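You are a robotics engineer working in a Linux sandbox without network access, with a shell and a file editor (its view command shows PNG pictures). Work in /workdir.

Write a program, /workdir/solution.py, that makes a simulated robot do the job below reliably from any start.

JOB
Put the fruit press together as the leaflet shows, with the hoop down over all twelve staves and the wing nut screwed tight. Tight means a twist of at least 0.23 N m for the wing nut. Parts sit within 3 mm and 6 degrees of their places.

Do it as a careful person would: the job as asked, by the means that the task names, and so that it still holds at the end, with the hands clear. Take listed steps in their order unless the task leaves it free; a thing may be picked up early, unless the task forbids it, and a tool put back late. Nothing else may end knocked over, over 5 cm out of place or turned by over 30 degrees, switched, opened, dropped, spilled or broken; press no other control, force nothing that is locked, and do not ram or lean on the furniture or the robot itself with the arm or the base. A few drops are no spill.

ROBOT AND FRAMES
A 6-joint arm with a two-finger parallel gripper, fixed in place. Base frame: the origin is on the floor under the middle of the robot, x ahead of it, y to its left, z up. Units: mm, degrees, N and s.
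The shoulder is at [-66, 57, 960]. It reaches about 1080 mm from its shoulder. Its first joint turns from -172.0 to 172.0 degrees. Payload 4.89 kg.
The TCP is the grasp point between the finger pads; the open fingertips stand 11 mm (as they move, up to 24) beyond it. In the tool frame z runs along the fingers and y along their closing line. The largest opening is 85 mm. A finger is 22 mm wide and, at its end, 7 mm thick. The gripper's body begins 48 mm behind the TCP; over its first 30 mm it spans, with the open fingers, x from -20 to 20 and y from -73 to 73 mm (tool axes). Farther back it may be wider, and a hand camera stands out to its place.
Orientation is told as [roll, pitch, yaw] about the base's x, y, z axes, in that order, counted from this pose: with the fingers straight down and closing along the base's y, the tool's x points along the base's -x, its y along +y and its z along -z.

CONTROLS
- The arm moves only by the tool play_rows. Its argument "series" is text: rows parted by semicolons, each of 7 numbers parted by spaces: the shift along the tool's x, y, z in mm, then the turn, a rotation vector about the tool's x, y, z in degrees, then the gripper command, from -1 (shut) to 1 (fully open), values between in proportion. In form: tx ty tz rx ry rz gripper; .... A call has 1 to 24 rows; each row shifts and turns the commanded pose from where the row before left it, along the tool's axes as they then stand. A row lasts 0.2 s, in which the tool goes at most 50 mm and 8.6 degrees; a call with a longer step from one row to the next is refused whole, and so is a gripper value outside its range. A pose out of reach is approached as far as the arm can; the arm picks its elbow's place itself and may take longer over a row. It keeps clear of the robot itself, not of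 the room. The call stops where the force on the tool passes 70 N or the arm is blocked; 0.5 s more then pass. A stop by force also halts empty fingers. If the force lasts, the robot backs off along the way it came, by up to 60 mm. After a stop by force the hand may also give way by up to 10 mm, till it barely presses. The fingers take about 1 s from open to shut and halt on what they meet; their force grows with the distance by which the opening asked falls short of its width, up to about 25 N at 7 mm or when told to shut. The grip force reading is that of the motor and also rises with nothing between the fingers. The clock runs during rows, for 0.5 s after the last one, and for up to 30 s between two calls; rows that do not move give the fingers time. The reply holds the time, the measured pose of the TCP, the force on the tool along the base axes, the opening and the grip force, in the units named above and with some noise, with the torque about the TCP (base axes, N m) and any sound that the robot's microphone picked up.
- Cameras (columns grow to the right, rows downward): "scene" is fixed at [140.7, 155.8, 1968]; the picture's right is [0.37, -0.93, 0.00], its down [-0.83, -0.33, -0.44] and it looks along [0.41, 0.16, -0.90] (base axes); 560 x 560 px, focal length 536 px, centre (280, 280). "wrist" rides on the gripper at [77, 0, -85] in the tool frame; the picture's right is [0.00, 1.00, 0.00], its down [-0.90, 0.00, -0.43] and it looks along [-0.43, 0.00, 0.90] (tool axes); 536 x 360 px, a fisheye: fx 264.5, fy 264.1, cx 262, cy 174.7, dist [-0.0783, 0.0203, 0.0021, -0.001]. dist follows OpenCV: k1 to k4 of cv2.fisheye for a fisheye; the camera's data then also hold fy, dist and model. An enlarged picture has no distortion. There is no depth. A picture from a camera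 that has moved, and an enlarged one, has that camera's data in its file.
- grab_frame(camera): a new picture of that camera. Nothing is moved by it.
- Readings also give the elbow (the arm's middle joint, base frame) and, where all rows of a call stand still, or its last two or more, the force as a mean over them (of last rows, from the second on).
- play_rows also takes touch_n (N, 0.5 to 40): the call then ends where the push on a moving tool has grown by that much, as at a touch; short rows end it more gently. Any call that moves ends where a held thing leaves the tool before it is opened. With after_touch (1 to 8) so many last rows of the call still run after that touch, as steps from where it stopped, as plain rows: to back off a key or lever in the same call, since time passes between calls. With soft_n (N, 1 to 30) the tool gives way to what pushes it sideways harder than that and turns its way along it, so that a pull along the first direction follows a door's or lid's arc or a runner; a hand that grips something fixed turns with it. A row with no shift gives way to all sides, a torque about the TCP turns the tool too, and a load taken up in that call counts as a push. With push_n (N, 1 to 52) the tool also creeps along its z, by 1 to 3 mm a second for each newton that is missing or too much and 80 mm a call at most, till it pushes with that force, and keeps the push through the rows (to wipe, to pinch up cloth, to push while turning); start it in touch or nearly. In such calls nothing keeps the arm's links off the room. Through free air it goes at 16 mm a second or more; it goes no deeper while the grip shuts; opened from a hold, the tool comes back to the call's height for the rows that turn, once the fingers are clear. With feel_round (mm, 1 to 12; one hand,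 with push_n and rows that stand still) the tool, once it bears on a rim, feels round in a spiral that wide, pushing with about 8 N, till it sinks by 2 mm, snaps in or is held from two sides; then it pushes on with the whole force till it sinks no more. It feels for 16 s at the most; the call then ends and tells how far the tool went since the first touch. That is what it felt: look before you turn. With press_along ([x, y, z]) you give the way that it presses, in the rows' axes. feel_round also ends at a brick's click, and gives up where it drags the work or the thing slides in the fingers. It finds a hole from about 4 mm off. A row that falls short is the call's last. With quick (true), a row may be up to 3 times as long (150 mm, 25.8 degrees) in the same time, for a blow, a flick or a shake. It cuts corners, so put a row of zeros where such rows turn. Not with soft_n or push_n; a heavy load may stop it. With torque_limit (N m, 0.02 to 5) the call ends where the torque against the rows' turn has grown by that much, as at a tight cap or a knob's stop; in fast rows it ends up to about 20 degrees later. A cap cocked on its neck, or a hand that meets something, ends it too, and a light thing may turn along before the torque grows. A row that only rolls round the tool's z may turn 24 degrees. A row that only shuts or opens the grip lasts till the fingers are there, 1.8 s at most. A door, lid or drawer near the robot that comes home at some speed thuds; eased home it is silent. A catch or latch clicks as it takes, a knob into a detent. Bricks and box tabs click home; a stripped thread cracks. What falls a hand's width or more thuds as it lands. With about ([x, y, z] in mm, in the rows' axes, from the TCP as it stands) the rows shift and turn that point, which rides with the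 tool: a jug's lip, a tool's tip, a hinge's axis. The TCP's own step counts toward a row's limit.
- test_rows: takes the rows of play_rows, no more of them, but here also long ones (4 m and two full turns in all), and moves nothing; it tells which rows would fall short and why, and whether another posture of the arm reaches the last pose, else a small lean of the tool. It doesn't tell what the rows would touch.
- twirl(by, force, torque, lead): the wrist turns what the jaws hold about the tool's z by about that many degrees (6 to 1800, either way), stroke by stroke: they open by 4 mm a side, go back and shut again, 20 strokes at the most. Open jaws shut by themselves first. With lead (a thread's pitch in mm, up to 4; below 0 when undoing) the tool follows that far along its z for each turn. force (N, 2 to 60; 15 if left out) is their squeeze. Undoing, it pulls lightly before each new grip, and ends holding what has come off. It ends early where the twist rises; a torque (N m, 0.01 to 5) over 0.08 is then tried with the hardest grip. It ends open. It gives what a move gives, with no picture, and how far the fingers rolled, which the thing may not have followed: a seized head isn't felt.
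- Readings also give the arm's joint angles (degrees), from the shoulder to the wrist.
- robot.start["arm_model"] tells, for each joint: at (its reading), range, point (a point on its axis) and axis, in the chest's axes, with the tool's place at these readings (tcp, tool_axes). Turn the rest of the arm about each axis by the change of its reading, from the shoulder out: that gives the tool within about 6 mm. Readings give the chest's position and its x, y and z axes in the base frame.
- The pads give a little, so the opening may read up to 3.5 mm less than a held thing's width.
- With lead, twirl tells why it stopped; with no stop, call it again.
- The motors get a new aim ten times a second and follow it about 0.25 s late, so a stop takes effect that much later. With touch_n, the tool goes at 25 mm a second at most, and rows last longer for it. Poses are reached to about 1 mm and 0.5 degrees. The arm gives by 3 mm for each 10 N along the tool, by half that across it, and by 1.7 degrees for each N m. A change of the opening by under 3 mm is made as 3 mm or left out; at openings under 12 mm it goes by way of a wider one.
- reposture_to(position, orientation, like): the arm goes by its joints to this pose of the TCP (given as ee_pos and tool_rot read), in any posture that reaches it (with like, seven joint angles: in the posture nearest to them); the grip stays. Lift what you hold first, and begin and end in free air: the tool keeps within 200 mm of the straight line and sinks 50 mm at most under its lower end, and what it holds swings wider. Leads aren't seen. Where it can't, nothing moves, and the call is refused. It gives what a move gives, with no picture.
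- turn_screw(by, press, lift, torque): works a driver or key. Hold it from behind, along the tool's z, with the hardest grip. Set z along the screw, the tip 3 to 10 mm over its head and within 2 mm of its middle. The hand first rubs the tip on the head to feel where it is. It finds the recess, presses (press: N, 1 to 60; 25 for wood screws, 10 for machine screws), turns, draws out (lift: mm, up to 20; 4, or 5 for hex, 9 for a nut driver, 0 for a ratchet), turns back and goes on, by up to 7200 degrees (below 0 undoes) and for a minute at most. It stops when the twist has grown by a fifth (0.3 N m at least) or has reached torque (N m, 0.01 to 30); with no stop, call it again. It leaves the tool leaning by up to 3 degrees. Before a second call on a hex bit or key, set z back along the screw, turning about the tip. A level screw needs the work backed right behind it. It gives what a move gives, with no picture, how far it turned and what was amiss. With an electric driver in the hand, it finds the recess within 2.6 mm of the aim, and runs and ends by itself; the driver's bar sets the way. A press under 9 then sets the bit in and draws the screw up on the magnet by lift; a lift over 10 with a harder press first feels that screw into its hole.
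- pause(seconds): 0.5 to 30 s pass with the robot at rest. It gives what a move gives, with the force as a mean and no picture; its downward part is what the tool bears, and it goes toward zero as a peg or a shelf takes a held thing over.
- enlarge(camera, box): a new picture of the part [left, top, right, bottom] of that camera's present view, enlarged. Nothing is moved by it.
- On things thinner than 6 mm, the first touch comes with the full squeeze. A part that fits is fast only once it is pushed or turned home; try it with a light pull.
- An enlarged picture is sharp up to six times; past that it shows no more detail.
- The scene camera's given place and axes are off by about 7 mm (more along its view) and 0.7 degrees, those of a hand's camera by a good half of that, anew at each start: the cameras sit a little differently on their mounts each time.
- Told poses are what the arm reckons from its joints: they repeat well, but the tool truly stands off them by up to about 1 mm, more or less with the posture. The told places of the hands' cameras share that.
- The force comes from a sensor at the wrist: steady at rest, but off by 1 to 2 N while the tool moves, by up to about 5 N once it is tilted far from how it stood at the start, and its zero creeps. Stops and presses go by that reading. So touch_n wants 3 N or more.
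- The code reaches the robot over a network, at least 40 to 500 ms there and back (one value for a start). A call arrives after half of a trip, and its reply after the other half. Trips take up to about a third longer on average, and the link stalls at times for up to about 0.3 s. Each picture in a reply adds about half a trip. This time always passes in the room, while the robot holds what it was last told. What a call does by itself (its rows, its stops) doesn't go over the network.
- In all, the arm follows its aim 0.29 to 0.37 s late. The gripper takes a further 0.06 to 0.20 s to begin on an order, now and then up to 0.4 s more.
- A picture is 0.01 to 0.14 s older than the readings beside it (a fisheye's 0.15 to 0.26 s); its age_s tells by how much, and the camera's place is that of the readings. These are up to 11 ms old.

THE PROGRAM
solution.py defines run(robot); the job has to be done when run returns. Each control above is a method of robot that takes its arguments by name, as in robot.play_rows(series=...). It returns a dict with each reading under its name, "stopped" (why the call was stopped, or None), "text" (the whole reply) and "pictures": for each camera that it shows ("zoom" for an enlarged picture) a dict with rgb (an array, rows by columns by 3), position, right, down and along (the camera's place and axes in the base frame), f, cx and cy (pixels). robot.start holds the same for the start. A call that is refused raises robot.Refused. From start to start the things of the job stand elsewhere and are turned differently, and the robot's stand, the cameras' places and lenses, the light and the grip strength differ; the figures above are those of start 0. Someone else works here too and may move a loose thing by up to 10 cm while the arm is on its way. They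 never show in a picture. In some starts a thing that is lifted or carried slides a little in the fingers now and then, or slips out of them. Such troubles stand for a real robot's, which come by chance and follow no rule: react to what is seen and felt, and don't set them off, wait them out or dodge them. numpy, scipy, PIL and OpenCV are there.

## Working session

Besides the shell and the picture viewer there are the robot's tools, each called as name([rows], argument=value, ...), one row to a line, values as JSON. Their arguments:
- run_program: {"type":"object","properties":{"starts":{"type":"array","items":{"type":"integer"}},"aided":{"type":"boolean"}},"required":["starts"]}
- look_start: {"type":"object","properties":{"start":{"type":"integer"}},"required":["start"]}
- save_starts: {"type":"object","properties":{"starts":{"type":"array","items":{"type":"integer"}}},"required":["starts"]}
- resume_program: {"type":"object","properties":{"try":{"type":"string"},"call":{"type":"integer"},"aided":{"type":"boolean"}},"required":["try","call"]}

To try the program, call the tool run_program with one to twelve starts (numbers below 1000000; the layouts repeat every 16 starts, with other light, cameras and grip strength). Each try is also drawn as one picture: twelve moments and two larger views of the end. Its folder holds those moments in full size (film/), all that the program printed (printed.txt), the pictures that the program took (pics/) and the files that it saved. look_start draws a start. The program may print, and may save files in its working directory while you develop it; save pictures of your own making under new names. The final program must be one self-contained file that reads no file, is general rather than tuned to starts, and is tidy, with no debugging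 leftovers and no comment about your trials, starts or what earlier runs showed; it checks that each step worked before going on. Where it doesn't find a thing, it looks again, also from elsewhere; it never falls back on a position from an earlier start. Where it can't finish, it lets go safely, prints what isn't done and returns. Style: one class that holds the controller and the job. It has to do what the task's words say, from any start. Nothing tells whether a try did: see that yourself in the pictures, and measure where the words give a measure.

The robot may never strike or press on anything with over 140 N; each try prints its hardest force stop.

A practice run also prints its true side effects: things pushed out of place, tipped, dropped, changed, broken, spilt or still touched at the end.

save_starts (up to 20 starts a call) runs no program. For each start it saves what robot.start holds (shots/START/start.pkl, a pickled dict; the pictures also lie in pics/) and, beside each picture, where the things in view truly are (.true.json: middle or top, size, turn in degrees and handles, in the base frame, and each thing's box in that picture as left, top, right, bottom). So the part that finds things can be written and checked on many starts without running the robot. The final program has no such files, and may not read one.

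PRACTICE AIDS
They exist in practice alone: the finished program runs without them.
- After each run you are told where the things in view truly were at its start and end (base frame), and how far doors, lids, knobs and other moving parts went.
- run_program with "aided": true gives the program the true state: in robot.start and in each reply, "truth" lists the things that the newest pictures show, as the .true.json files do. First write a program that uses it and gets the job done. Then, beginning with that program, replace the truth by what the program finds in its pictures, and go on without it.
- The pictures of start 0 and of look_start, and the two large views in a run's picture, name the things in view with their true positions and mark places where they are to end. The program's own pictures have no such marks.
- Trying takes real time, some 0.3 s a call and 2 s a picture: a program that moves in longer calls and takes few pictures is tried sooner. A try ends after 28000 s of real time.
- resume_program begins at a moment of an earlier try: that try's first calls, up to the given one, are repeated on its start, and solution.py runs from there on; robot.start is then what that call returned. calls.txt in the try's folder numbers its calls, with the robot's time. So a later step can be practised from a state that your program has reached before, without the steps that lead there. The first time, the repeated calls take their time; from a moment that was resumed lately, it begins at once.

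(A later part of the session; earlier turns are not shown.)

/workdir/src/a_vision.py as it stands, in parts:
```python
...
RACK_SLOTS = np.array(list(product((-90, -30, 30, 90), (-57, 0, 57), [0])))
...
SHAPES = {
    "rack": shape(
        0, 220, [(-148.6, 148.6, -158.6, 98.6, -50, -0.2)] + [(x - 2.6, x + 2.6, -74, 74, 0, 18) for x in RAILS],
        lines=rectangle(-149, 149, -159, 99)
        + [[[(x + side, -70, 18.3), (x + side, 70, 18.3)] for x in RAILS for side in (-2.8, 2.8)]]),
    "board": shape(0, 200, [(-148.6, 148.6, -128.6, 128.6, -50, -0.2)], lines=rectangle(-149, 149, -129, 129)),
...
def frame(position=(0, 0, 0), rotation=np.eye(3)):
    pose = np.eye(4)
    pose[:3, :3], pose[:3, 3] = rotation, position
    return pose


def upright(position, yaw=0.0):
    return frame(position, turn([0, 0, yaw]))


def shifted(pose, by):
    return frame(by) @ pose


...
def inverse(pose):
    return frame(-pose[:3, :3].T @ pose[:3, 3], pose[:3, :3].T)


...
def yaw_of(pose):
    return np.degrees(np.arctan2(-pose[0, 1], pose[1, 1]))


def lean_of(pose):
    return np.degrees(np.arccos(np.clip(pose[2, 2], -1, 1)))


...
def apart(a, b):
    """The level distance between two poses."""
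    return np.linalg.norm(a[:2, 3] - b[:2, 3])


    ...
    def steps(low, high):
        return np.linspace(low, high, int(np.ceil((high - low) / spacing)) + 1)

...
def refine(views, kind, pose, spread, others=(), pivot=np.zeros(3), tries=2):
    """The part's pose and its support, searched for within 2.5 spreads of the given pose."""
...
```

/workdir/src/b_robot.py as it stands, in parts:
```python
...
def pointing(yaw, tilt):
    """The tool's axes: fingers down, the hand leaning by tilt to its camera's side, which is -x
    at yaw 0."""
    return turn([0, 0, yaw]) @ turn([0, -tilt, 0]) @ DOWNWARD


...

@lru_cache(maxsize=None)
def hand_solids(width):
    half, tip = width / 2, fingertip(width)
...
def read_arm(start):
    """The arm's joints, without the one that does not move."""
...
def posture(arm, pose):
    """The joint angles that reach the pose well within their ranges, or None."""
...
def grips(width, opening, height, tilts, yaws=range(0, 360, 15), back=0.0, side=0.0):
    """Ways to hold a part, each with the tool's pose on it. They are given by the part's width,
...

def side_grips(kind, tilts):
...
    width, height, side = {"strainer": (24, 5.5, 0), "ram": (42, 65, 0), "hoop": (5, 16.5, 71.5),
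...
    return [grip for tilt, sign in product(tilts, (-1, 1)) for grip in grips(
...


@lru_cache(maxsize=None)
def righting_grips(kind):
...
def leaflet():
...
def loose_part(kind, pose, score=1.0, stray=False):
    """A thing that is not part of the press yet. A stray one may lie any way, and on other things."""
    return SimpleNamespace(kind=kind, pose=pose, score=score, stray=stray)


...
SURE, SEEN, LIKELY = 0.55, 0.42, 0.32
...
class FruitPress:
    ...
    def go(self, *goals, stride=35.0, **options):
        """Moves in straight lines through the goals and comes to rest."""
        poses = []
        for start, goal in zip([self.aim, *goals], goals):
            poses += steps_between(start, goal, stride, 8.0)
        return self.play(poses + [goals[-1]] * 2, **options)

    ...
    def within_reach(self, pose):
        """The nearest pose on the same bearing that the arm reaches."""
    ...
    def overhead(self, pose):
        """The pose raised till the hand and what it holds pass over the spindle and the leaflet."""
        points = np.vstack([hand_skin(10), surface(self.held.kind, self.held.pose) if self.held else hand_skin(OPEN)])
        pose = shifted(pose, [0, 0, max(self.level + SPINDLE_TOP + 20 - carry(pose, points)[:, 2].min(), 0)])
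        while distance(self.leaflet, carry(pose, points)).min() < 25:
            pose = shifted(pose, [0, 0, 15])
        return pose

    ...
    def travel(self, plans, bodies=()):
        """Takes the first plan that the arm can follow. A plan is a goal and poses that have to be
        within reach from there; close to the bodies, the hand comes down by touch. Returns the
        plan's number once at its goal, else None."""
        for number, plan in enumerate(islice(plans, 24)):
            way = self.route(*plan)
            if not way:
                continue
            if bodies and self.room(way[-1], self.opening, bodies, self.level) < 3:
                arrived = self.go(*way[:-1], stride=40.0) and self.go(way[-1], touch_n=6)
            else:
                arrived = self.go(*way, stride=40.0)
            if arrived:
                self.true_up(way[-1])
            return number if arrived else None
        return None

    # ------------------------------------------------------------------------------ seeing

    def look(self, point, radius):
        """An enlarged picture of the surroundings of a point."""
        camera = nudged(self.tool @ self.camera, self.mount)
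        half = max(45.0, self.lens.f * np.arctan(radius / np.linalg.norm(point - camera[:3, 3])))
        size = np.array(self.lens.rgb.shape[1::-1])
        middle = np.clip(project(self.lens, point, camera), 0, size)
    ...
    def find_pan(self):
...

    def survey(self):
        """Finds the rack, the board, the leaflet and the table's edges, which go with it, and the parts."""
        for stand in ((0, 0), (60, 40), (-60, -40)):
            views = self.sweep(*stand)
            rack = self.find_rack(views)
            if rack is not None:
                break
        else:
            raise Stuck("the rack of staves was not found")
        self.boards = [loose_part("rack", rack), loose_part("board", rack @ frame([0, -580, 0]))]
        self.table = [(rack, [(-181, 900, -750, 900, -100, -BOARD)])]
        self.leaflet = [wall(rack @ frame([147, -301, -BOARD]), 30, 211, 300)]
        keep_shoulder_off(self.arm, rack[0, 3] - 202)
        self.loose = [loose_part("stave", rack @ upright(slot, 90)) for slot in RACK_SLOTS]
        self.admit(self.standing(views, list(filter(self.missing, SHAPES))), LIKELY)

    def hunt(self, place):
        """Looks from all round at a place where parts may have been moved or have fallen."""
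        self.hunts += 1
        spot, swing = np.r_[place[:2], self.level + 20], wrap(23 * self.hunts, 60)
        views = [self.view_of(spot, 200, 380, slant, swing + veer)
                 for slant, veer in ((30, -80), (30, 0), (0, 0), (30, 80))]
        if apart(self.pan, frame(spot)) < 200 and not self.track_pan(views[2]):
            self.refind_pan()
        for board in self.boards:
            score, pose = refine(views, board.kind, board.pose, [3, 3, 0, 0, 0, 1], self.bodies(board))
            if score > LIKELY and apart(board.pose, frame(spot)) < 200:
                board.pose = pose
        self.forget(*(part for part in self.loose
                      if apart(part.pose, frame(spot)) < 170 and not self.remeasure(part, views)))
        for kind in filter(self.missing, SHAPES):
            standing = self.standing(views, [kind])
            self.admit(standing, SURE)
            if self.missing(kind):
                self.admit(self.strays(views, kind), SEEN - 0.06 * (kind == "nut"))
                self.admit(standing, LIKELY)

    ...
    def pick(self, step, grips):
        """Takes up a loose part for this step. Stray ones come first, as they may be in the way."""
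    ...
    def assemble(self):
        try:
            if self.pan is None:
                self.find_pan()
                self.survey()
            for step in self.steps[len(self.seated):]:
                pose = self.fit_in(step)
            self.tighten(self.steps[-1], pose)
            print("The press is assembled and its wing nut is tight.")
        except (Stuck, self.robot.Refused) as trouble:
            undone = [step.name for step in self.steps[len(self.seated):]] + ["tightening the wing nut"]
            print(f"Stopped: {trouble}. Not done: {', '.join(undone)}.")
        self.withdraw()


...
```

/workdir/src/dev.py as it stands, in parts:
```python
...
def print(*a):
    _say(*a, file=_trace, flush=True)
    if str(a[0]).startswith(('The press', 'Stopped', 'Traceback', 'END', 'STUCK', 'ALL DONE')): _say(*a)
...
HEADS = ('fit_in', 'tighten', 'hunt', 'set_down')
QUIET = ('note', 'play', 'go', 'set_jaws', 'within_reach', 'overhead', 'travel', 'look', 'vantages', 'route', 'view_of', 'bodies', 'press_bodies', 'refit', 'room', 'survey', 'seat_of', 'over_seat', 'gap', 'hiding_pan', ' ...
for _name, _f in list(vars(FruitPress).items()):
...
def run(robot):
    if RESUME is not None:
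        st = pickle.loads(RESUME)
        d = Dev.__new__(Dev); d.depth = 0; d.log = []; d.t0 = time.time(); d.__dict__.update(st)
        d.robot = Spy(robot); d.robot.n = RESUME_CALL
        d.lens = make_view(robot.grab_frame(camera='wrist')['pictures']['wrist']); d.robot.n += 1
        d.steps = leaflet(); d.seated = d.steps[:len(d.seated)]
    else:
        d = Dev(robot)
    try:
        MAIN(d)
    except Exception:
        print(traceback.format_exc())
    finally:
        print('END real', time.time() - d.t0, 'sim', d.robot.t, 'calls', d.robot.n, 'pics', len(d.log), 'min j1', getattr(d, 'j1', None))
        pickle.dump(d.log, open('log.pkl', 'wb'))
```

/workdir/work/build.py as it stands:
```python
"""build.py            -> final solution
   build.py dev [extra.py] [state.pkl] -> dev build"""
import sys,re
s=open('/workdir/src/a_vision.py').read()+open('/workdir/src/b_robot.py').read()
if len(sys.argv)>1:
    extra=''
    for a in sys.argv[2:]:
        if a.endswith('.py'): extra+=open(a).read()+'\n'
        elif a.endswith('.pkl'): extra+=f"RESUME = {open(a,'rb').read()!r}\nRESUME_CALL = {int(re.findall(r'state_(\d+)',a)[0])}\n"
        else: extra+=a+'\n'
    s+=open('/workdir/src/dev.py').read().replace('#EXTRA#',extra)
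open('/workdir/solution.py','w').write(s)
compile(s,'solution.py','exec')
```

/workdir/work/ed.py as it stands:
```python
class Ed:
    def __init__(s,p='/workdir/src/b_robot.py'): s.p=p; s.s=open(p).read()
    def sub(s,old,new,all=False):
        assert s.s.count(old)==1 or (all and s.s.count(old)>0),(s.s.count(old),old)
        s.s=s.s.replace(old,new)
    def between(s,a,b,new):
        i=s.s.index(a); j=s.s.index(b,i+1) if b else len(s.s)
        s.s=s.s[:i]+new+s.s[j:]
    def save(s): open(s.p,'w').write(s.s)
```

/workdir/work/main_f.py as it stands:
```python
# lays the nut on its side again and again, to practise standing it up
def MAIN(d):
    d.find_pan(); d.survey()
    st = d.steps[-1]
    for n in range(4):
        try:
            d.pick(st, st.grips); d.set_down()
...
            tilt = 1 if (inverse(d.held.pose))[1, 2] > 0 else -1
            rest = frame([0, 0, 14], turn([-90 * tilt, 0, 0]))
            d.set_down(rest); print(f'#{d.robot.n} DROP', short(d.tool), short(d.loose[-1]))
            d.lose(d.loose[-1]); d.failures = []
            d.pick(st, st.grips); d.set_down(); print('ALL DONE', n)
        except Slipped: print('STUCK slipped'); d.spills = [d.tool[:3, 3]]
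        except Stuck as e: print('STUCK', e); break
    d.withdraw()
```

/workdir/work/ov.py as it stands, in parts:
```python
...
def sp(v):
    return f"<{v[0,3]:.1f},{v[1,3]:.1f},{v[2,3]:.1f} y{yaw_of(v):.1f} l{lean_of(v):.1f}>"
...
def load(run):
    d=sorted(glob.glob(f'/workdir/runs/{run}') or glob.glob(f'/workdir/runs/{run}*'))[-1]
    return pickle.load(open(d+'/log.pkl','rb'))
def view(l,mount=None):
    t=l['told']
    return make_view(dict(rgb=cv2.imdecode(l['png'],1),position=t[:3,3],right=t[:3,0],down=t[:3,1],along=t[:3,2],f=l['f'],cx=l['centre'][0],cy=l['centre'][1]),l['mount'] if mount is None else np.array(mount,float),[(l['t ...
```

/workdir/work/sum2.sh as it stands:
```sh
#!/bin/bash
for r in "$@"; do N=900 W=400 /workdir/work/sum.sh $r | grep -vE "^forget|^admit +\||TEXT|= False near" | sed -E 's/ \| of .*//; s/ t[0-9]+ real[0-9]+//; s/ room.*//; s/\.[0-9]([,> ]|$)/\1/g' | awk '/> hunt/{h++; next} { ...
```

run_program(starts=[432,435,437], aided=true)

```text
start 432: the program ran to its end; ended at 147 s after 71 calls; force stops 0; side effects: none; picture: runs/041_start432/film.png
truly, at the start (base frame, mm): fruit press pan middle [609.0, 256.0, 1008.0], turned -96.0 degrees; beech stave middle [515.0, 612.0, 962.0], turned -90.0 degrees; beech stave middle [515.0, 555.0, 962.0], turned -90.0 degrees; beech stave middle [515.0, 498.0, 962.0], turned -90.0 degrees; beech stave middle [575.0, 612.0, 962.0], turned -90.0 degrees; beech stave middle [575.0, 555.0, 962.0], turned -90.0 degrees; beech stave middle [575.0, 498.0, 962.0], turned -90.0 degrees; beech stave middle [635.0, 612.0, 962.0], turned -90.0 degrees; beech stave middle [635.0, 555.0, 962.0], turned -90.0 degrees; beech stave middle [635.0, 498.0, 962.0],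 turned -90.0 degrees; beech stave middle [695.0, 612.0, 962.0], turned -90.0 degrees; beech stave middle [695.0, 555.0, 962.0], turned -90.0 degrees; beech stave middle [695.0, 498.0, 962.0], turned -90.0 degrees; strainer disc middle [478.0, 55.0, 919.0], turned -85.0 degrees; pressing ram middle [517.0, -93.0, 955.0], turned -90.0 degrees; basket hoop middle [673.0, -71.0, 924.0], turned -90.0 degrees
truly, at the end (base frame, mm): fruit press pan middle [609.0, 256.0, 1008.0], turned -96.0 degrees; beech stave middle [515.0, 612.0, 962.0], turned -90.0 degrees; beech stave middle [515.0, 555.0, 962.0], turned -90.0 degrees; beech stave middle [515.0, 498.0, 962.0], turned -90.0 degrees; beech stave middle [575.0, 612.0, 962.0], turned -90.0 degrees; beech stave middle [575.0, 555.0, 962.0], turned -90.0 degrees; beech stave middle [575.0, 498.0, 962.0], turned -90.0 degrees; beech stave middle [635.0, 612.0, 962.0], turned -90.0 degrees; beech stave middle [635.0, 555.0, 962.0], turned -90.0 degrees; beech stave middle [635.0, 498.0, 962.0], turned -90.0 degrees; beech stave middle [695.0, 612.0, 962.0], turned -90.0 degrees; beech stave middle [695.0, 555.0, 962.0], turned -90.0 degrees; beech stave middle [695.0, 498.0, 962.0], turned -90.0 degrees; strainer disc middle [478.0, 55.0, 919.0], turned -85.0 degrees; pressing ram middle [517.0, -93.0, 955.0], turned -90.0 degrees; basket hoop middle [673.0, -71.0, 924.0], turned -90.0 degrees
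STUCK the nut cannot be set down
END real 253.28890347480774 sim 147.2 calls 71 pics 17 min j1 -30.8

start 435: the program ran to its end; ended at 682 s after 267 calls; force stops 0; side effects: none; picture: runs/041_start435/film.png
truly, at the start (base frame, mm): fruit press pan middle [455.0, 350.0, 1008.0], turned -90.0 degrees; beech stave middle [365.0, 712.0, 962.0], turned -90.0 degrees; beech stave middle [365.0, 655.0, 962.0], turned -90.0 degrees; beech stave middle [365.0, 598.0, 962.0], turned -90.0 degrees; beech stave middle [425.0, 712.0, 962.0], turned -90.0 degrees; beech stave middle [425.0, 655.0, 962.0], turned -90.0 degrees; beech stave middle [425.0, 598.0, 962.0], turned -90.0 degrees; beech stave middle [485.0, 712.0, 962.0], turned -90.0 degrees; beech stave middle [485.0, 655.0, 962.0], turned -90.0 degrees; beech stave middle [485.0, 598.0, 962.0], turned -90.0 degrees; beech stave middle [545.0, 712.0, 962.0], turned -90.0 degrees; beech stave middle [545.0, 655.0, 962.0], turned -90.0 degrees; beech stave middle [545.0, 598.0, 962.0], turned -90.0 degrees; strainer disc middle [343.0, 162.0, 919.0], turned -157.0 degrees; pressing ram middle [338.0, -25.0, 955.0], turned -19.0 degrees; basket hoop middle [523.0, 29.0, 924.0], turned -90.0 degrees
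truly, at the end (base frame, mm): fruit press pan middle [455.0, 350.0, 1008.0], turned -90.0 degrees; beech stave middle [365.0, 712.0, 962.0], turned -90.0 degrees; beech stave middle [365.0, 655.0, 962.0], turned -90.0 degrees; beech stave middle [365.0, 598.0, 962.0], turned -90.0 degrees; beech stave middle [425.0, 712.0, 962.0], turned -90.0 degrees; beech stave middle [425.0, 655.0, 962.0], turned -90.0 degrees; beech stave middle [425.0, 598.0, 962.0], turned -90.0 degrees; beech stave middle [485.0, 712.0, 962.0], turned -90.0 degrees; beech stave middle [485.0, 655.0, 962.0], turned -90.0 degrees; beech stave middle [485.0, 598.0, 962.0], turned -91.0 degrees; beech stave middle [545.0, 712.0, 962.0], turned -90.0 degrees; beech stave middle [545.0, 655.0, 962.0], turned -90.0 degrees; beech stave middle [545.0, 598.0, 962.0], turned -90.0 degrees; pressing ram middle [338.0, -25.0, 955.0], turned -19.0 degrees; basket hoop middle [523.0, 29.0, 924.0], turned -90.0 degrees; round pressing block middle [546.0, 156.0, 919.0], turned 95.0 degrees
STUCK slipped
ALL DONE 1
STUCK the nut cannot be set down
END real 920.2904033660889 sim 681.6 calls 267 pics 52 min j1 -29.6

start 437: the program ran to its end; ended at 154 s after 76 calls; force stops 0; side effects: none; picture: runs/041_start437/film.png
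truly, at the start (base frame, mm): fruit press pan middle [395.0, 246.0, 1008.0], turned -92.0 degrees; beech stave middle [311.0, 609.0, 962.0], turned -90.0 degrees; beech stave middle [312.0, 552.0, 962.0], turned -90.0 degrees; beech stave middle [312.0, 495.0, 962.0], turned -89.0 degrees; beech stave middle [371.0, 609.0, 962.0], turned -90.0 degrees; beech stave middle [372.0, 552.0, 962.0], turned -89.0 degrees; beech stave middle [372.0, 495.0, 962.0], turned -89.0 degrees; beech stave middle [431.0, 610.0, 962.0], turned -89.0 degrees; beech stave middle [432.0, 553.0, 962.0], turned -89.0 degrees; beech stave middle [432.0, 496.0, 962.0], turned -89.0 degrees; beech stave middle [491.0, 610.0, 962.0], turned -89.0 degrees; beech stave middle [492.0, 553.0, 962.0], turned -89.0 degrees; beech stave middle [492.0, 496.0, 962.0], turned -89.0 degrees; strainer disc middle [319.0, 40.0, 919.0], turned -89.0 degrees; pressing ram middle [296.0, -147.0, 955.0], turned 116.0 degrees; basket hoop middle [476.0, -73.0, 924.0], turned -89.0 degrees
truly, at the end (base frame, mm): fruit press pan middle [395.0, 246.0, 1008.0], turned -92.0 degrees; beech stave middle [311.0, 609.0, 962.0], turned -90.0 degrees; beech stave middle [312.0, 552.0, 962.0], turned -90.0 degrees; beech stave middle [312.0, 495.0, 962.0], turned -89.0 degrees; beech stave middle [371.0, 609.0, 962.0], turned -90.0 degrees; beech stave middle [372.0, 552.0, 962.0], turned -89.0 degrees; beech stave middle [372.0, 495.0, 962.0], turned -89.0 degrees; beech stave middle [431.0, 610.0, 962.0], turned -89.0 degrees; beech stave middle [432.0, 553.0, 962.0], turned -89.0 degrees; beech stave middle [432.0, 496.0, 962.0], turned -89.0 degrees; beech stave middle [491.0, 610.0, 962.0], turned -89.0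 degrees; beech stave middle [492.0, 553.0, 962.0], turned -89.0 degrees; beech stave middle [492.0, 496.0, 962.0], turned -89.0 degrees; strainer disc middle [319.0, 40.0, 919.0], turned -89.0 degrees; pressing ram middle [296.0, -147.0, 955.0], turned 116.0 degrees; basket hoop middle [476.0, -73.0, 924.0], turned -89.0 degrees
STUCK the nut cannot be set down
END real 265.97989320755005 sim 153.8 calls 76 pics 17 min j1 -40.9
```

```bash
cd /workdir; for s in 432 435 437; do echo == $s; grep -E "DROP|ALL DONE|STUCK|rate nut.*(w68|NONE)|grasp\(|travel = None|left the|leant|move_aside" runs/041_start$s/trace.txt | grep -v "play_rows stopped" | sed -E 's/ \| of .*//; s/\.[0-9]([,> ]|$)/\1/g; s/^ +//' | cut -c1-120 | head -40; done
```

```text
== 432
#49 grasp(nut<684,428,908 y0 l0>s0.54,ns) = True w27
#61 rate nut<578,5,908 y-59 l0>s1.00 n34 cost 55 w68 o84 <586,6,942 y10 l45> room 1 0.2s
#68 grasp(nut<578,5,908 y-60 l0>s1.00,ns) = True w66
#68 travel = None
STUCK the nut cannot be set down
TEXT ['stopped in row 3: the held thing left the tool; the commanded pose is now the measured one']
== 435
#49 grasp(nut<559,504,909 y98 l0>s0.65,ns) = True w27
#60 rate nut<356,525,908 y0 l0>s1.00 n33 cost 13 w68 o84 <355,518,942 y-99 l45> room 23 0.4s
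#68 grasp(nut<357,525,909 y0 l0>s1.00,ns) = True w68
TEXT ['stopped in row 4: the held thing left the tool; the commanded pose is now the measured one']
STUCK slipped
#93 grasp(nut<349,526,909 y3 l0>s0.64,ns) = True w27
#103 rate nut<355,527,908 y0 l0>s1.00 n33 cost 13 w68 o84 <355,519,942 y-94 l45> room 18 0.4s
#111 grasp(nut<356,526,909 y0 l0>s1.00,ns) = True w68
#118 DROP <321,526,957 y-0 l45> nut<355,527,924 y24 l89>s1.00
#131 rate nut<355,523,921 y-178 l89>s0.46 n8 cost 6 w68 o84 <323,523,929 y0 l31> room 18 0.4s
#139 grasp(nut<355,523,922 y-179 l89>s0.46,ns) = True w67
#158 grasp(nut<382,76,909 y-28 l0>s1.00,ns) = True w28
ALL DONE 1
#177 grasp(nut<356,526,908 y30 l0>s1.00,ns) = True w28
#188 rate nut<358,528,904 y29 l7>s1.00 n36 cost 67 w68 o84 <357,518,937 y-75 l48> room -0 0.3s
#195 grasp(nut<356,526,909 y30 l0>s1.00,ns) = False w84
#212 rate nut<421,545,904 y40 l8>s0.62 n36 cost 1076 w68 o84 <414,549,938 y109 l43> room -4 0.5s
#215 travel = None
#233 rate nut<421,545,904 y40 l8>s0.66 n36 cost 1077 w68 o84 <410,546,937 y-29 l48> room -4 0.4s
#236 travel = None
#252 rate nut<420,545,904 y40 l8>s0.64 n36 cost 1169 w68 o84 <424,538,938 y-29 l42> room -18 0.4s
#260 grasp(nut<418,542,909 y40 l0>s0.64,ns) = True w66
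#260 travel = None
STUCK the nut cannot be set down
== 437
#50 grasp(nut<517,687,898 y54 l0>s0.69,ns) = True w27
#62 rate nut<334,-60,908 y59 l0>s1.00 n7 cost 55 w68 o84 <341,-62,942 y-10 l45> room 1 0.2s
#69 grasp(nut<334,-60,908 y59 l0>s1.00,ns) = True w67
#69 travel = None
STUCK the nut cannot be set down
```

```bash
cd /workdir/work && python - <<'E'
from ed import Ed
e=Ed()
e.between('def side_grips(kind, tilts):','@lru_cache(maxsize=None)\ndef righting_grips','''def side_grips(kind, tilts):
    """Ways to hold a round part from beside its axis; the nut is held by the tips of its wings."""
    width, height, side = {"strainer": (24, 5.5, 0), "ram": (42, 65, 0), "hoop": (5, 16.5, 71.5),
                           "block": (54, 2, 0), "washer": (40, 1.5, 0), "nut": (68, 14, 0)}[kind]
    reach, yaws = (8, (80, 85, 90, 95, 100, 260, 265, 270, 275, 280)) if kind == "nut" else (12, range(0, 360, 15))
    return [grip for tilt, sign in product(tilts, (-1, 1)) for grip in grips(
        width, width + 16, height, [sign * tilt], yaws, sign * (reach - 11 * abs(np.cos(np.radians(tilt)))), side)]


''')
e.save()
e=Ed('/workdir/work/main_f.py')
e.sub("d.pick(st, side_grips('nut', (45,)))","d.pick(st, grips(68, 84, 14, [-45], (90, 270), -(8 - 11 * 0.707)))")
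e.save()
E
cd .. && python work/build.py dev work/main_f.py && python -c "import solution"
```

```text
(no output)
```

run_program(starts=[432,435,437], aided=true)

```text
start 432: the program ran to its end; ended at 743 s after 452 calls; force stops 0; side effects: none; picture: runs/042_start432/film.png
truly, at the start (base frame, mm): fruit press pan middle [609.0, 256.0, 1008.0], turned -96.0 degrees; beech stave middle [515.0, 612.0, 962.0], turned -90.0 degrees; beech stave middle [515.0, 555.0, 962.0], turned -90.0 degrees; beech stave middle [515.0, 498.0, 962.0], turned -90.0 degrees; beech stave middle [575.0, 612.0, 962.0], turned -90.0 degrees; beech stave middle [575.0, 555.0, 962.0], turned -90.0 degrees; beech stave middle [575.0, 498.0, 962.0], turned -90.0 degrees; beech stave middle [635.0, 612.0, 962.0], turned -90.0 degrees; beech stave middle [635.0, 555.0, 962.0], turned -90.0 degrees; beech stave middle [635.0, 498.0, 962.0], turned -90.0 degrees; beech stave middle [695.0, 612.0, 962.0], turned -90.0 degrees; beech stave middle [695.0, 555.0, 962.0], turned -90.0 degrees; beech stave middle [695.0, 498.0, 962.0], turned -90.0 degrees; strainer disc middle [478.0, 55.0, 919.0], turned -85.0 degrees; pressing ram middle [517.0, -93.0, 955.0], turned -90.0 degrees; basket hoop middle [673.0, -71.0, 924.0], turned -90.0 degrees
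truly, at the end (base frame, mm): fruit press pan middle [609.0, 256.0, 1008.0], turned -96.0 degrees; beech stave middle [515.0, 612.0, 962.0], turned -90.0 degrees; beech stave middle [515.0, 555.0, 962.0], turned -90.0 degrees; beech stave middle [515.0, 498.0, 962.0], turned -90.0 degrees; beech stave middle [575.0, 612.0, 962.0], turned -90.0 degrees; beech stave middle [575.0, 555.0, 962.0], turned -90.0 degrees; beech stave middle [575.0, 498.0, 962.0], turned -90.0 degrees; beech stave middle [635.0, 612.0, 962.0], turned -90.0 degrees; beech stave middle [635.0, 555.0, 962.0], turned -90.0 degrees; beech stave middle [635.0, 498.0, 962.0], turned -90.0 degrees; beech stave middle [695.0, 612.0, 962.0], turned -90.0 degrees; beech stave middle [695.0, 555.0, 962.0], turned -90.0 degrees; beech stave middle [695.0, 498.0, 962.0], turned -90.0 degrees; strainer disc middle [478.0, 55.0, 919.0], turned -85.0 degrees; pressing ram middle [517.0, -93.0, 955.0], turned -90.0 degrees; basket hoop middle [673.0, -71.0, 924.0], turned -90.0 degrees
ALL DONE 0
ALL DONE 1
ALL DONE 2
STUCK slipped
END real 799.7592287063599 sim 743.4 calls 452 pics 50 min j1 -30.8

start 435: the program ran to its end; ended at 1017 s after 398 calls; force stops 0; side effects: none; picture: runs/042_start435/film.png
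truly, at the start (base frame, mm): fruit press pan middle [455.0, 350.0, 1008.0], turned -90.0 degrees; beech stave middle [365.0, 712.0, 962.0], turned -90.0 degrees; beech stave middle [365.0, 655.0, 962.0], turned -90.0 degrees; beech stave middle [365.0, 598.0, 962.0], turned -90.0 degrees; beech stave middle [425.0, 712.0, 962.0], turned -90.0 degrees; beech stave middle [425.0, 655.0, 962.0], turned -90.0 degrees; beech stave middle [425.0, 598.0, 962.0], turned -90.0 degrees; beech stave middle [485.0, 712.0, 962.0], turned -90.0 degrees; beech stave middle [485.0, 655.0, 962.0], turned -90.0 degrees; beech stave middle [485.0, 598.0, 962.0], turned -90.0 degrees; beech stave middle [545.0, 712.0, 962.0], turned -90.0 degrees; beech stave middle [545.0, 655.0, 962.0], turned -90.0 degrees; beech stave middle [545.0, 598.0, 962.0], turned -90.0 degrees; strainer disc middle [343.0, 162.0, 919.0], turned -157.0 degrees; pressing ram middle [338.0, -25.0, 955.0], turned -19.0 degrees; basket hoop middle [523.0, 29.0, 924.0], turned -90.0 degrees
truly, at the end (base frame, mm): fruit press pan middle [455.0, 350.0, 1008.0], turned -90.0 degrees; beech stave middle [366.0, 712.0, 962.0], turned -90.0 degrees; beech stave middle [366.0, 655.0, 962.0], turned -90.0 degrees; beech stave middle [366.0, 598.0, 962.0], turned -90.0 degrees; beech stave middle [426.0, 712.0, 962.0], turned -90.0 degrees; beech stave middle [426.0, 655.0, 962.0], turned -90.0 degrees; beech stave middle [426.0, 598.0, 962.0], turned -90.0 degrees; beech stave middle [486.0, 712.0, 962.0], turned -90.0 degrees; beech stave middle [486.0, 655.0, 962.0], turned -90.0 degrees; beech stave middle [486.0, 598.0, 962.0], turned -90.0 degrees; beech stave middle [546.0, 712.0, 962.0], turned -90.0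 degrees; beech stave middle [546.0, 655.0, 962.0], turned -90.0 degrees; beech stave middle [546.0, 598.0, 962.0], turned -90.0 degrees; strainer disc middle [343.0, 162.0, 919.0], turned -157.0 degrees; pressing ram middle [338.0, -25.0, 955.0], turned -19.0 degrees; basket hoop middle [523.0, 29.0, 924.0], turned -90.0 degrees
ALL DONE 0
STUCK slipped
ALL DONE 2
ALL DONE 3
END real 1118.1671419143677 sim 1016.9 calls 398 pics 70 min j1 -29.6

start 437: the program ran to its end; ended at 1432 s after 505 calls; force stops 0; side effects: none; picture: runs/042_start437/film.png
truly, at the start (base frame, mm): fruit press pan middle [395.0, 246.0, 1008.0], turned -92.0 degrees; beech stave middle [311.0, 609.0, 962.0], turned -90.0 degrees; beech stave middle [312.0, 552.0, 962.0], turned -90.0 degrees; beech stave middle [312.0, 495.0, 962.0], turned -89.0 degrees; beech stave middle [371.0, 609.0, 962.0], turned -90.0 degrees; beech stave middle [372.0, 552.0, 962.0], turned -89.0 degrees; beech stave middle [372.0, 495.0, 962.0], turned -89.0 degrees; beech stave middle [431.0, 610.0, 962.0], turned -89.0 degrees; beech stave middle [432.0, 553.0, 962.0], turned -89.0 degrees; beech stave middle [432.0, 496.0, 962.0], turned -89.0 degrees; beech stave middle [491.0, 610.0, 962.0], turned -89.0 degrees; beech stave middle [492.0, 553.0, 962.0], turned -89.0 degrees; beech stave middle [492.0, 496.0, 962.0], turned -89.0 degrees; strainer disc middle [319.0, 40.0, 919.0], turned -89.0 degrees; pressing ram middle [296.0, -147.0, 955.0], turned 116.0 degrees; basket hoop middle [476.0, -73.0, 924.0], turned -89.0 degrees
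truly, at the end (base frame, mm): fruit press pan middle [395.0, 246.0, 1008.0], turned -92.0 degrees; beech stave middle [311.0, 609.0, 962.0], turned -90.0 degrees; beech stave middle [312.0, 552.0, 962.0], turned -90.0 degrees; beech stave middle [312.0, 495.0, 962.0], turned -90.0 degrees; beech stave middle [371.0, 609.0, 962.0], turned -90.0 degrees; beech stave middle [372.0, 552.0, 962.0], turned -89.0 degrees; beech stave middle [372.0, 495.0, 962.0], turned -89.0 degrees; beech stave middle [431.0, 610.0, 962.0], turned -89.0 degrees; beech stave middle [432.0, 553.0, 962.0], turned -89.0 degrees; beech stave middle [432.0, 496.0, 962.0], turned -90.0 degrees; beech stave middle [491.0, 610.0, 962.0], turned -89.0 degrees; beech stave middle [492.0, 553.0, 962.0], turned -89.0 degrees; beech stave middle [492.0, 496.0, 962.0], turned -89.0 degrees; strainer disc middle [319.0, 40.0, 919.0], turned -89.0 degrees; pressing ram middle [296.0, -147.0, 955.0], turned 116.0 degrees; basket hoop middle [476.0, -73.0, 924.0], turned -89.0 degrees
ALL DONE 0
STUCK no nut was found
END real 1698.419216632843 sim 1432.2 calls 505 pics 125 min j1 -40.8
```

```bash
cd /workdir; for s in 432 435 437; do echo == $s; grep -E "DROP|ALL DONE|STUCK|rate nut.*(w68|NONE)|grasp\(.*(w6|False)|travel = None|left the|leant|move_aside" runs/042_start$s/trace.txt | grep -v "play_rows stopped" | sed -E 's/ \| of .*//; s/\.[0-9]([,> ]|$)/\1/g; s/^ +//' | cut -c1-120 | head -32; done
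```

```text
== 432
#60 rate nut<580,35,909 y-0 l0>s1.00 n2 cost 31 w68 o84 <580,23,942 y-90 l45> room 11 0.0s
#67 grasp(nut<581,35,908 y0 l0>s1.00,ns) = True w68
#74 DROP <544,35,960 y-0 l45> nut<579,35,923 y179 l90>s1.00
#88 rate nut<578,39,921 y-5 l88>s0.42 n4 cost 3 w68 o84 <546,40,934 y-0 l31> room 18 0.1s
#95 grasp(nut<578,39,922 y-2 l89>s0.42,ns) = True w68
#174 travel = None
ALL DONE 0
#211 rate nut<579,36,908 y28 l0>s1.00 n2 cost 43 w68 o84 <585,25,942 y-61 l45> room 6 0.0s
#218 grasp(nut<580,36,908 y29 l0>s1.00,ns) = True w68
#225 DROP <547,35,961 y0 l44> nut<580,35,924 y0 l90>s1.00
#238 rate nut<579,39,922 y-2 l89>s0.46 n4 cost 3 w68 o84 <547,40,934 y0 l31> room 19 0.1s
#246 grasp(nut<580,39,922 y-0 l89>s0.46,ns) = True w68
#325 travel = None
ALL DONE 1
#362 rate nut<578,36,909 y-0 l0>s1.00 n2 cost 31 w68 o84 <578,24,942 y-90 l45> room 11 0.0s
#369 grasp(nut<579,36,908 y-0 l0>s1.00,ns) = True w68
#376 DROP <544,37,960 y0 l45> nut<579,36,923 y-146 l89>s1.00
#389 rate nut<578,40,923 y0 l89>s0.47 n2 cost 3 w68 o84 <546,42,935 y0 l32> room 18 0.1s
#396 grasp(nut<578,41,923 y1 l89>s0.47,ns) = True w68
ALL DONE 2
#442 rate nut<579,36,909 y28 l0>s1.00 n2 cost 44 w68 o84 <585,26,942 y-61 l45> room 6 0.0s
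#449 grasp(nut<580,36,908 y29 l0>s1.00,ns) = True w68
TEXT ['heard: thud', 'stopped in row 24: the held thing left the tool; the commanded pose is now the measured one']
STUCK slipped
== 435
#60 rate nut<357,526,909 y0 l0>s1.00 n2 cost 46 w68 o84 <357,514,942 y-89 l45> room 6 0.0s
#68 grasp(nut<358,526,909 y0 l0>s1.00,ns) = True w68
#75 DROP <320,526,961 y-0 l44> nut<355,526,924 y118 l89>s1.00
#89 rate nut<355,521,921 y-177 l89>s0.55 n8 cost 6 w68 o84 <323,520,934 y-0 l31> room 20 0.2s
#97 grasp(nut<356,521,921 y-178 l89>s0.55,ns) = True w68
ALL DONE 0
#144 rate nut<356,526,909 y59 l0>s1.00 n2 cost 1078 w68 o84 <346,532,942 y149 l45> room -4 0.0s
#147 travel = None
#165 rate nut<356,526,909 y59 l0>s0.66 n2 cost 1175 w68 o84 <366,520,942 y-30 l45> room -20 0.0s
#172 grasp(nut<356,526,909 y59 l0>s0.66,ns) = True w68
TEXT ['heard: thud', 'stopped in row 6: the held thing left the tool; the commanded pose is now the measured one']
STUCK slipped
#207 rate nut<358,530,904 y60 l6>s1.00 n2 cost 1178 w68 o84 <346,532,938 y149 l45> room -4 0.0s
#214 grasp(nut<356,526,909 y59 l0>s1.00,ns) = False w85
#232 rate nut<357,526,909 y59 l0>s0.66 n2 cost 1223 w68 o84 <367,520,942 y-30 l45> room -20 0.0s
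#239 grasp(nut<357,526,909 y59 l0>s0.66,ns) = True w68
#246 DROP <321,526,961 y-0 l44> nut<355,526,925 y143 l89>s1.00
#259 rate nut<355,530,921 y-2 l89>s0.51 n8 cost 10 w68 o84 <323,532,934 y-0 l32> room 16 0.1s
#268 grasp(nut<356,529,921 y-2 l89>s0.51,ns) = True w68
ALL DONE 2
#315 rate nut<357,525,909 y58 l0>s1.00 n2 cost 1079 w68 o84 <347,531,942 y148 l45> room -4 0.0s
#318 travel = None
#335 rate nut<357,525,909 y58 l0>s0.66 n2 cost 1176 w68 o84 <367,519,942 y-31 l45> room -21 0.0s
#342 grasp(nut<357,525,909 y58 l0>s0.66,ns) = True w68
#349 DROP <323,526,962 y0 l44> nut<357,526,925 y-179 l90>s1.00
#362 rate nut<357,521,922 y-177 l89>s0.48 n4 cost 6 w68 o84 <325,519,934 y0 l33> room 23 0.1s
#370 grasp(nut<358,521,922 y-178 l89>s0.48,ns) = True w68
ALL DONE 3
== 437
#63 rate nut<335,-61,908 y59 l0>s1.00 n1 cost 61 w68 o84 <345,-67,942 y-30 l45> room -0 0.0s
#71 grasp(nut<335,-60,908 y58 l0>s1.00,ns) = True w68
#78 DROP <322,403,961 y29 l45> nut<355,422,924 y29 l90>s1.00
#91 rate nut<352,424,921 y26 l89>s0.49 n4 cost 40 w68 o84 <323,409,934 y29 l31> room 6 0.1s
#99 grasp(nut<352,425,921 y26 l89>s0.49,ns) = True w68
ALL DONE 0
#146 rate nut<351,421,908 y89 l0>s1.00 n2 cost 1074 w68 o84 <363,421,942 y-0 l45> room -4 0.0s
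#153 grasp(nut<351,421,908 y89 l0>s1.00,ns) = False w84
#170 rate nut<351,421,908 y90 l0>s0.62 n2 cost 1131 w68 o84 <339,421,942 y-179 l45> room -4 0.0s
#173 travel = None
#190 rate nut<351,421,908 y90 l0>s0.64 n2 cost 1224 w68 o84 <363,421,942 y0 l45> room -4 0.0s
#198 grasp(nut<351,422,908 y89 l0>s0.64,ns) = False w84
#214 rate nut<351,421,908 y89 l0>s0.64 n2 cost 1280 w68 o84 <339,421,942 y179 l45> room -4 0.0s
#217 travel = None
#235 rate nut<352,425,903 y90 l8>s0.63 n2 cost 1374 w68 o84 <363,421,937 y0 l43> room -4 0.0s
#242 grasp(nut<351,421,908 y89 l0>s0.63,ns) = False w84
#259 rate nut<351,421,908 y89 l0>s0.64 n2 cost 1431 w68 o84 <340,421,942 y179 l45> room -4 0.0s
#262 travel = None
#280 rate nut<352,425,903 y90 l8>s0.62 n2 cost 1523 w68 o84 <363,420,937 y0 l44> room -4 0.0s
#287 grasp(nut<351,421,908 y89 l0>s0.62,ns) = False w84
STUCK no nut was found
```

```bash
cd /workdir && grep -n -A14 "#95 grasp" runs/042_start432/trace.txt | cut -c1-200; sed -n 96,106p runs/042_start432/calls.txt; sed -n 170,180p runs/042_start432/calls.txt; grep -c SHORT runs/042_start432/trace.txt
```

```text
40:    #95 grasp(nut<578.8,39.2,922.2 y-2.8 l89.3>s0.42,ns) = True w68.4
41-    #95 t222 real271 > set_down()
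42-      #100 t236 play{'touch_n': 4} n14 ok=False <552.4,17.1,940.9 y110.3 l58.4> err[ 1.3 -0.2 14.5][-0.1 -0.5  0.2] F[ 2.8 -0.2  0.8] M[-0.09 0.22 -0.23] w68.4
43-    #102 set_down() = None
44-  #102 stand_up(nut<578.8,39.2,922.2 y-2.8 l89.3>s0.42) = None
45-      SHORT would fall short: row 1 (row 1: the arm would meet the robot's body; short by 169.0 mm and 0.0 degrees; anothe
46-      SHORT would fall short: row 1 (row 1: the arm would meet the robot's body; short by 169.0 mm and 0.0 degrees; anothe
47-      SHORT would fall short: row 1 (row 1: the arm would meet the robot's body; short by 169.0 mm and 0.0 degrees; anothe
48-      SHORT would fall short: row 1 (row 1: the arm would meet the robot's body; short by 169.0 mm and 0.0 degrees; anothe
49-      SHORT would fall short: row 1 (row 1: the arm would meet the robot's body; short by 169.0 mm and 0.0 degrees; anothe
50-      SHORT would fall short: row 1 (row 1: the arm would meet the robot's body; short by 169.0 mm and 0.0 degrees; anothe
51-      SHORT would fall short: row 1 (row 1: the arm would meet the robot's body; short by 169.0 mm and 0.0 degrees; anothe
52-      SHORT would fall short: row 1 (row 1: the arm would meet the robot's body; short by 169.0 mm and 0.0 degrees; anothe
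53-      SHORT would fall short: row 1 (row 1: the arm would meet the robot's body; short by 169.0 mm and 0.0 degrees; anothe
54-      SHORT would fall short: row 1 (row 1: the arm would meet the robot's body; short by 169.0 mm and 0.0 degrees; anothe
96 223.0 s test_rows
97 228.6 s play_rows
98 230.6 s play_rows
99 233.4 s play_rows
100 235.5 s play_rows
101 237.4 s play_rows
102 239.2 s play_rows
103 239.4 s test_rows
104 239.5 s test_rows
105 239.7 s test_rows
106 239.9 s test_rows
170 251.0 s test_rows
171 251.2 s test_rows
172 251.3 s test_rows
173 251.5 s test_rows
174 251.7 s test_rows
175 253.3 s play_rows
176 253.5 s enlarge
177 254.1 s test_rows
178 259.8 s play_rows
179 261.6 s play_rows
180 261.8 s enlarge
144
```

```bash
cd /workdir && grep -v SHORT runs/042_start432/trace.txt | grep -A14 "#102 stand_up" | cut -c1-200; grep SHORT runs/042_start432/trace.txt | uniq -c; cd work; python - <<'E'
from ov import *
st=pickle.load(open('/workdir/shots/0/start.pkl','rb')); arm=read_arm(st)
L=load('042_start432')
for l in L:
    if 170<l['call']<186: print(l['call'],sp(l['tool']),l['width'],posture(arm,l['tool']))
l=[l for l in L if l['call']==176][0]
for z in range(0,260,30): print(z,posture(arm,shifted(l['tool'],[0,0,z])))
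E
```

```text
  #102 stand_up(nut<578.8,39.2,922.2 y-2.8 l89.3>s0.42) = None
    #174 travel = None
  #176 review(nut<556.6,6.3,908.9 y30.2 l0.0>s1.00) = view22
  #176 rate nut<556.6,6.3,908.9 y30.2 l0.0>s1.00 n20 cost 0 w28 o44 <556.6,6.3,936.8 y2.2 l0.0> room 18.6 0.1s
  remeasure nut <556.6,6.3,908.9 y30.2 l0.0> -> <556.3,6.6,908.9 y30.1 l0.0> = True near 0.75 view23
  #184 grasp(nut<556.3,6.6,908.9 y30.1 l0.0>s1.00,ns) = True w27.6
#184 pick(wing nut,[ns,ns,ns,ns,ns,ns,..]) = None
#184 t272 real329 > set_down()
  #188 t281 play{'touch_n': 4} n14 ok=False <579.9,36.3,936.7 y2.1 l0.4> err[ 0.1  0.2 14.5][ 0.1 -0.1  0.1] F[0.4 0.1 0.3] M[-0.04 0.05 0.02] w27.6
#190 set_down() = None
ALL DONE 0
    #194 track_pan(view24) = True  pan<619.4,254.8,899.2 y175.3 l0.0> s[0.52]
  #194 review(nut<579.8,36.3,908.9 y28.0 l0.0>s1.00) = view24
  #194 rate nut<579.8,36.3,908.9 y28.0 l0.0>s1.00 n20 cost 1 w28 o44 <579.8,36.3,936.8 y0.0 l0.0> room 17.8 0.1s
  remeasure nut <579.8,36.3,908.9 y28.0 l0.0> -> <579.8,36.3,909.0 y29.4 l0.0> = True near 0.72 view25
     72       SHORT would fall short: row 1 (row 1: the arm would meet the robot's body; short by 169.0 mm and 0.0 degrees; anothe
     72       SHORT would fall short: row 1 (row 1: the arm would meet the robot's body; short by 162.0 mm and 0.0 degrees; anothe
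176 <551.9,17.5,965.9 y110.4 l121.7> 85.2 [  10.1   14.8  126.3  157.   146.9 -109.2]
180 <556.0,6.5,985.6 y2.1 l179.8> 44.4 [-15.    2.5 111.1 113.5  89.8 -17.1]
0 [  10.1   14.8  126.3  157.   146.9 -109.2]
30 [  10.    11.2  124.8  152.   146.9 -109.3]
60 [  10.     7.8  122.9  146.7  146.9 -109.2]
90 [  10.     4.9  120.7  141.5  146.9 -109.2]
120 [  10.1    2.3  118.2  136.4  146.9 -109.2]
150 [  10.1    0.2  115.4  131.5  146.9 -109.2]
180 [  10.1   -1.6  112.3  126.7  146.9 -109.2]
210 [  10.1   -2.9  109.   122.   146.9 -109.2]
240 [  10.1   -3.9  105.4  117.4  146.9 -109.2]
```

```bash
cd /workdir && grep -c "SHORT" runs/*/trace.txt | grep -v ":0" | tr '\n' ' '; echo; grep -h "SHORT" runs/03[5-9]*/trace.txt runs/04*/trace.txt | sed -E 's/short by.*//; s/rows? [0-9, ]+\(row ([2-9]|1[0-9])/(row N/' | sort | uniq -c | sort -rn | head
```

```text
runs/029_start403/trace.txt:3 runs/029_start413/trace.txt:9 runs/030_start405/trace.txt:345 runs/030_start407/trace.txt:3 runs/030_start410/trace.txt:5 runs/030_start411/trace.txt:1 runs/037_start416/trace.txt:9 runs/042_start432/trace.txt:144 
    144       SHORT would fall short: row 1 (row 1: the arm would meet the robot's body; 
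      9       SHORT would fall short: (row N: joint 3 at its end (1 is at the shoulder); 
```

```bash
cd /workdir/work && grep -n "def yaw_of" -A8 ../src/a_vision.py; grep -n "^def refine" -A22 ../src/a_vision.py; cat > ob.py <<'E'
from ov import *
for d in sorted(glob.glob('/workdir/runs/03[68]_*')):
    L=pickle.load(open(d+'/log.pkl','rb'))
    i=next(k for k,l in enumerate(L) if l['boards'])
    views=[view(l) for l in L[i-7:i]]; rack,board=L[i]['boards']
    bodies=[(L[i]['pan'],SHAPES['pan'].solids)]
    t=time.time(); s,p=refine(views,'board',board,[3,3,0,0,0,1],bodies)
    print(d[-3:],round(s,2),sp(inverse(board)@p),round(time.time()-t,1))
E
python ob.py
```

```text
146:def yaw_of(pose):
147-    return np.degrees(np.arctan2(-pose[0, 1], pose[1, 1]))
148-
149-
150-def lean_of(pose):
151-    return np.degrees(np.arccos(np.clip(pose[2, 2], -1, 1)))
152-
153-
154-def wrap(angle, period=360.0):
381:def refine(views, kind, pose, spread, others=(), pivot=np.zeros(3), tries=2):
382-    """The part's pose and its support, searched for within 2.5 spreads of the given pose."""
383-    spread = np.array(spread, float)
384-    lever = np.sqrt(((fixed_outline(kind)[:, None, :3] - pivot) ** 2 * (1 - np.eye(3))).sum(2).max(0))
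385-    travel = 2.5 * spread * np.r_[1, 1, 1, np.radians(lever)]
386-    grain = next(g for g in np.arange(0.6, 9, 0.2) if np.prod(2 * (travel // g) + 1) < 5000)
387-    axes = [np.arange(-n, n + 1) * 2.5 * s / max(n, 1) for n, s in zip(travel // grain, spread)]
388-    steps = np.stack(np.meshgrid(*axes, indexing="ij"), -1).reshape(-1, 6)
389-    rotations = Rotation.from_rotvec(steps[:, 3:], degrees=True).as_matrix()
390-    scores = -0.004 * ((steps / np.maximum(spread, 1e-6)) ** 2).sum(1)
391-    for view in views:
392-        points, directions, groups = outline(view, kind, pose, others)
393-        keep = slice(None, None, len(points) // 150 + 1)
394-        points, directions, groups = points[keep], directions[keep], groups[keep]
395-        if len(points) > 5:
396-            normals = traced(view, pose, points, directions)[1]
397-            moved = (points - pivot) @ rotations.transpose(0, 2, 1) + pivot + steps[:, None, :3]
398-            field = cv2.GaussianBlur(view.field, (0, 0), 0.4 * grain / pixel_size(view, pose[:3, 3]))
399-            meeting = (sample(field, project(view, carry(pose, moved))) * doubled(normals)).sum(2)
400-            scores += np.average(meeting, 1, balanced(groups)) / len(views)
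401-    scores = scores.reshape([len(axis) for axis in axes])
402-    peaks = np.flatnonzero(scores == maximum_filter(scores, 3))
403-    fits = [fit(views, kind, pose, spread, others, steps[i], pivot, reaches=(grain, 0.8, 0.6, 0.5))
405 0.49 <-0.7,1.2,0.0 y-0.0 l0.0> 0.3
496 0.43 <-0.3,1.5,0.0 y-0.3 l0.0> 0.2
497 0.48 <-0.2,0.1,0.0 y0.1 l0.0> 0.2
498 0.37 <-0.6,0.4,0.0 y-0.1 l0.0> 0.2
499 0.36 <-1.7,1.6,0.0 y-0.1 l0.0> 0.2
500 0.3 <0.2,1.4,0.0 y-0.0 l0.0> 0.2
502 0.45 <-1.8,1.0,0.0 y-0.3 l0.0> 0.2
503 0.53 <-0.3,0.3,0.0 y0.1 l0.0> 0.2
501 0.57 <-0.2,0.4,0.0 y0.1 l0.0> 0.2
504 0.48 <0.8,1.4,0.0 y0.1 l0.0> 0.2
505 0.48 <-2.4,1.0,0.0 y-0.1 l0.0> 0.2
506 0.5 <-1.3,1.6,0.0 y-0.0 l0.0> 0.2
507 0.43 <-5.0,0.9,0.0 y-0.4 l0.0> 0.2
508 0.41 <0.1,1.5,0.0 y-0.1 l0.0> 0.2
509 0.38 <0.1,0.6,0.0 y0.1 l0.0> 0.2
510 0.42 <0.2,1.2,0.0 y-0.2 l0.0> 0.2
511 0.43 <0.2,0.2,0.0 y0.0 l0.0> 0.2
```

```bash
cd /workdir/work && python - <<'E'
from ed import Ed
e=Ed()
e.sub('''            return number if arrived else None
        return None
''','''            return number if arrived else None
        if lean_of(self.aim) < 135:
            self.straighten()
        return None

    def straighten(self):
        """Lifts a hand that leans so far that the arm may not get on, and turns it upright."""
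        top = self.overhead(frame(self.aim[:3, 3], pointing(yaw_of(self.aim), 0)))
        self.go(shifted(self.aim, [0, 0, 40]), self.within_reach(top), touch_n=10)
''')
e.sub('''        self.loose = [loose_part("stave", rack @ upright(slot, 90)) for slot in RACK_SLOTS]
''','''        self.measure_board(self.boards[1], views)
        self.loose = [loose_part("stave", rack @ upright(slot, 90)) for slot in RACK_SLOTS]
''')
e.sub('''    def survey(self):''','''    def measure_board(self, board, views):
        score, pose = refine(views, board.kind, board.pose, [3, 3, 0, 0, 0, 1], self.bodies(board))
        if score > SEEN:
            board.pose = pose

    def survey(self):''')
e.sub('''            score, pose = refine(views, board.kind, board.pose, [3, 3, 0, 0, 0, 1], self.bodies(board))
            if score > LIKELY and apart(board.pose, frame(spot)) < 200:
                board.pose = pose
''','''            if apart(board.pose, frame(spot)) < 200:
                self.measure_board(board, views)
''')
e.sub('''            if self.pan is None:
                self.find_pan()
                self.survey()
            for step in self.steps[len(self.seated):]:
''','''            self.find_pan()
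            self.survey()
            for step in self.steps:
''')
e.save()
e=Ed('/workdir/src/dev.py')
e.sub('''        d.steps = leaflet(); d.seated = d.steps[:len(d.seated)]
''','''        d.steps = leaflet(); d.seated = d.steps[:len(d.seated)]
        d.find_pan = d.survey = lambda: None
        d.fit_in = lambda step, inner=d.fit_in: None if any(step is s for s in d.seated) else inner(step)
''')
e.sub("'true_up', 'free_places')","'true_up', 'free_places', 'measure_board')")
e.save()
E
cd .. && python work/build.py dev && python -c "import solution" && awk 'length>120' src/a_vision.py src/b_robot.py; cp -r src work/src_043
```

```text
(no output)
```

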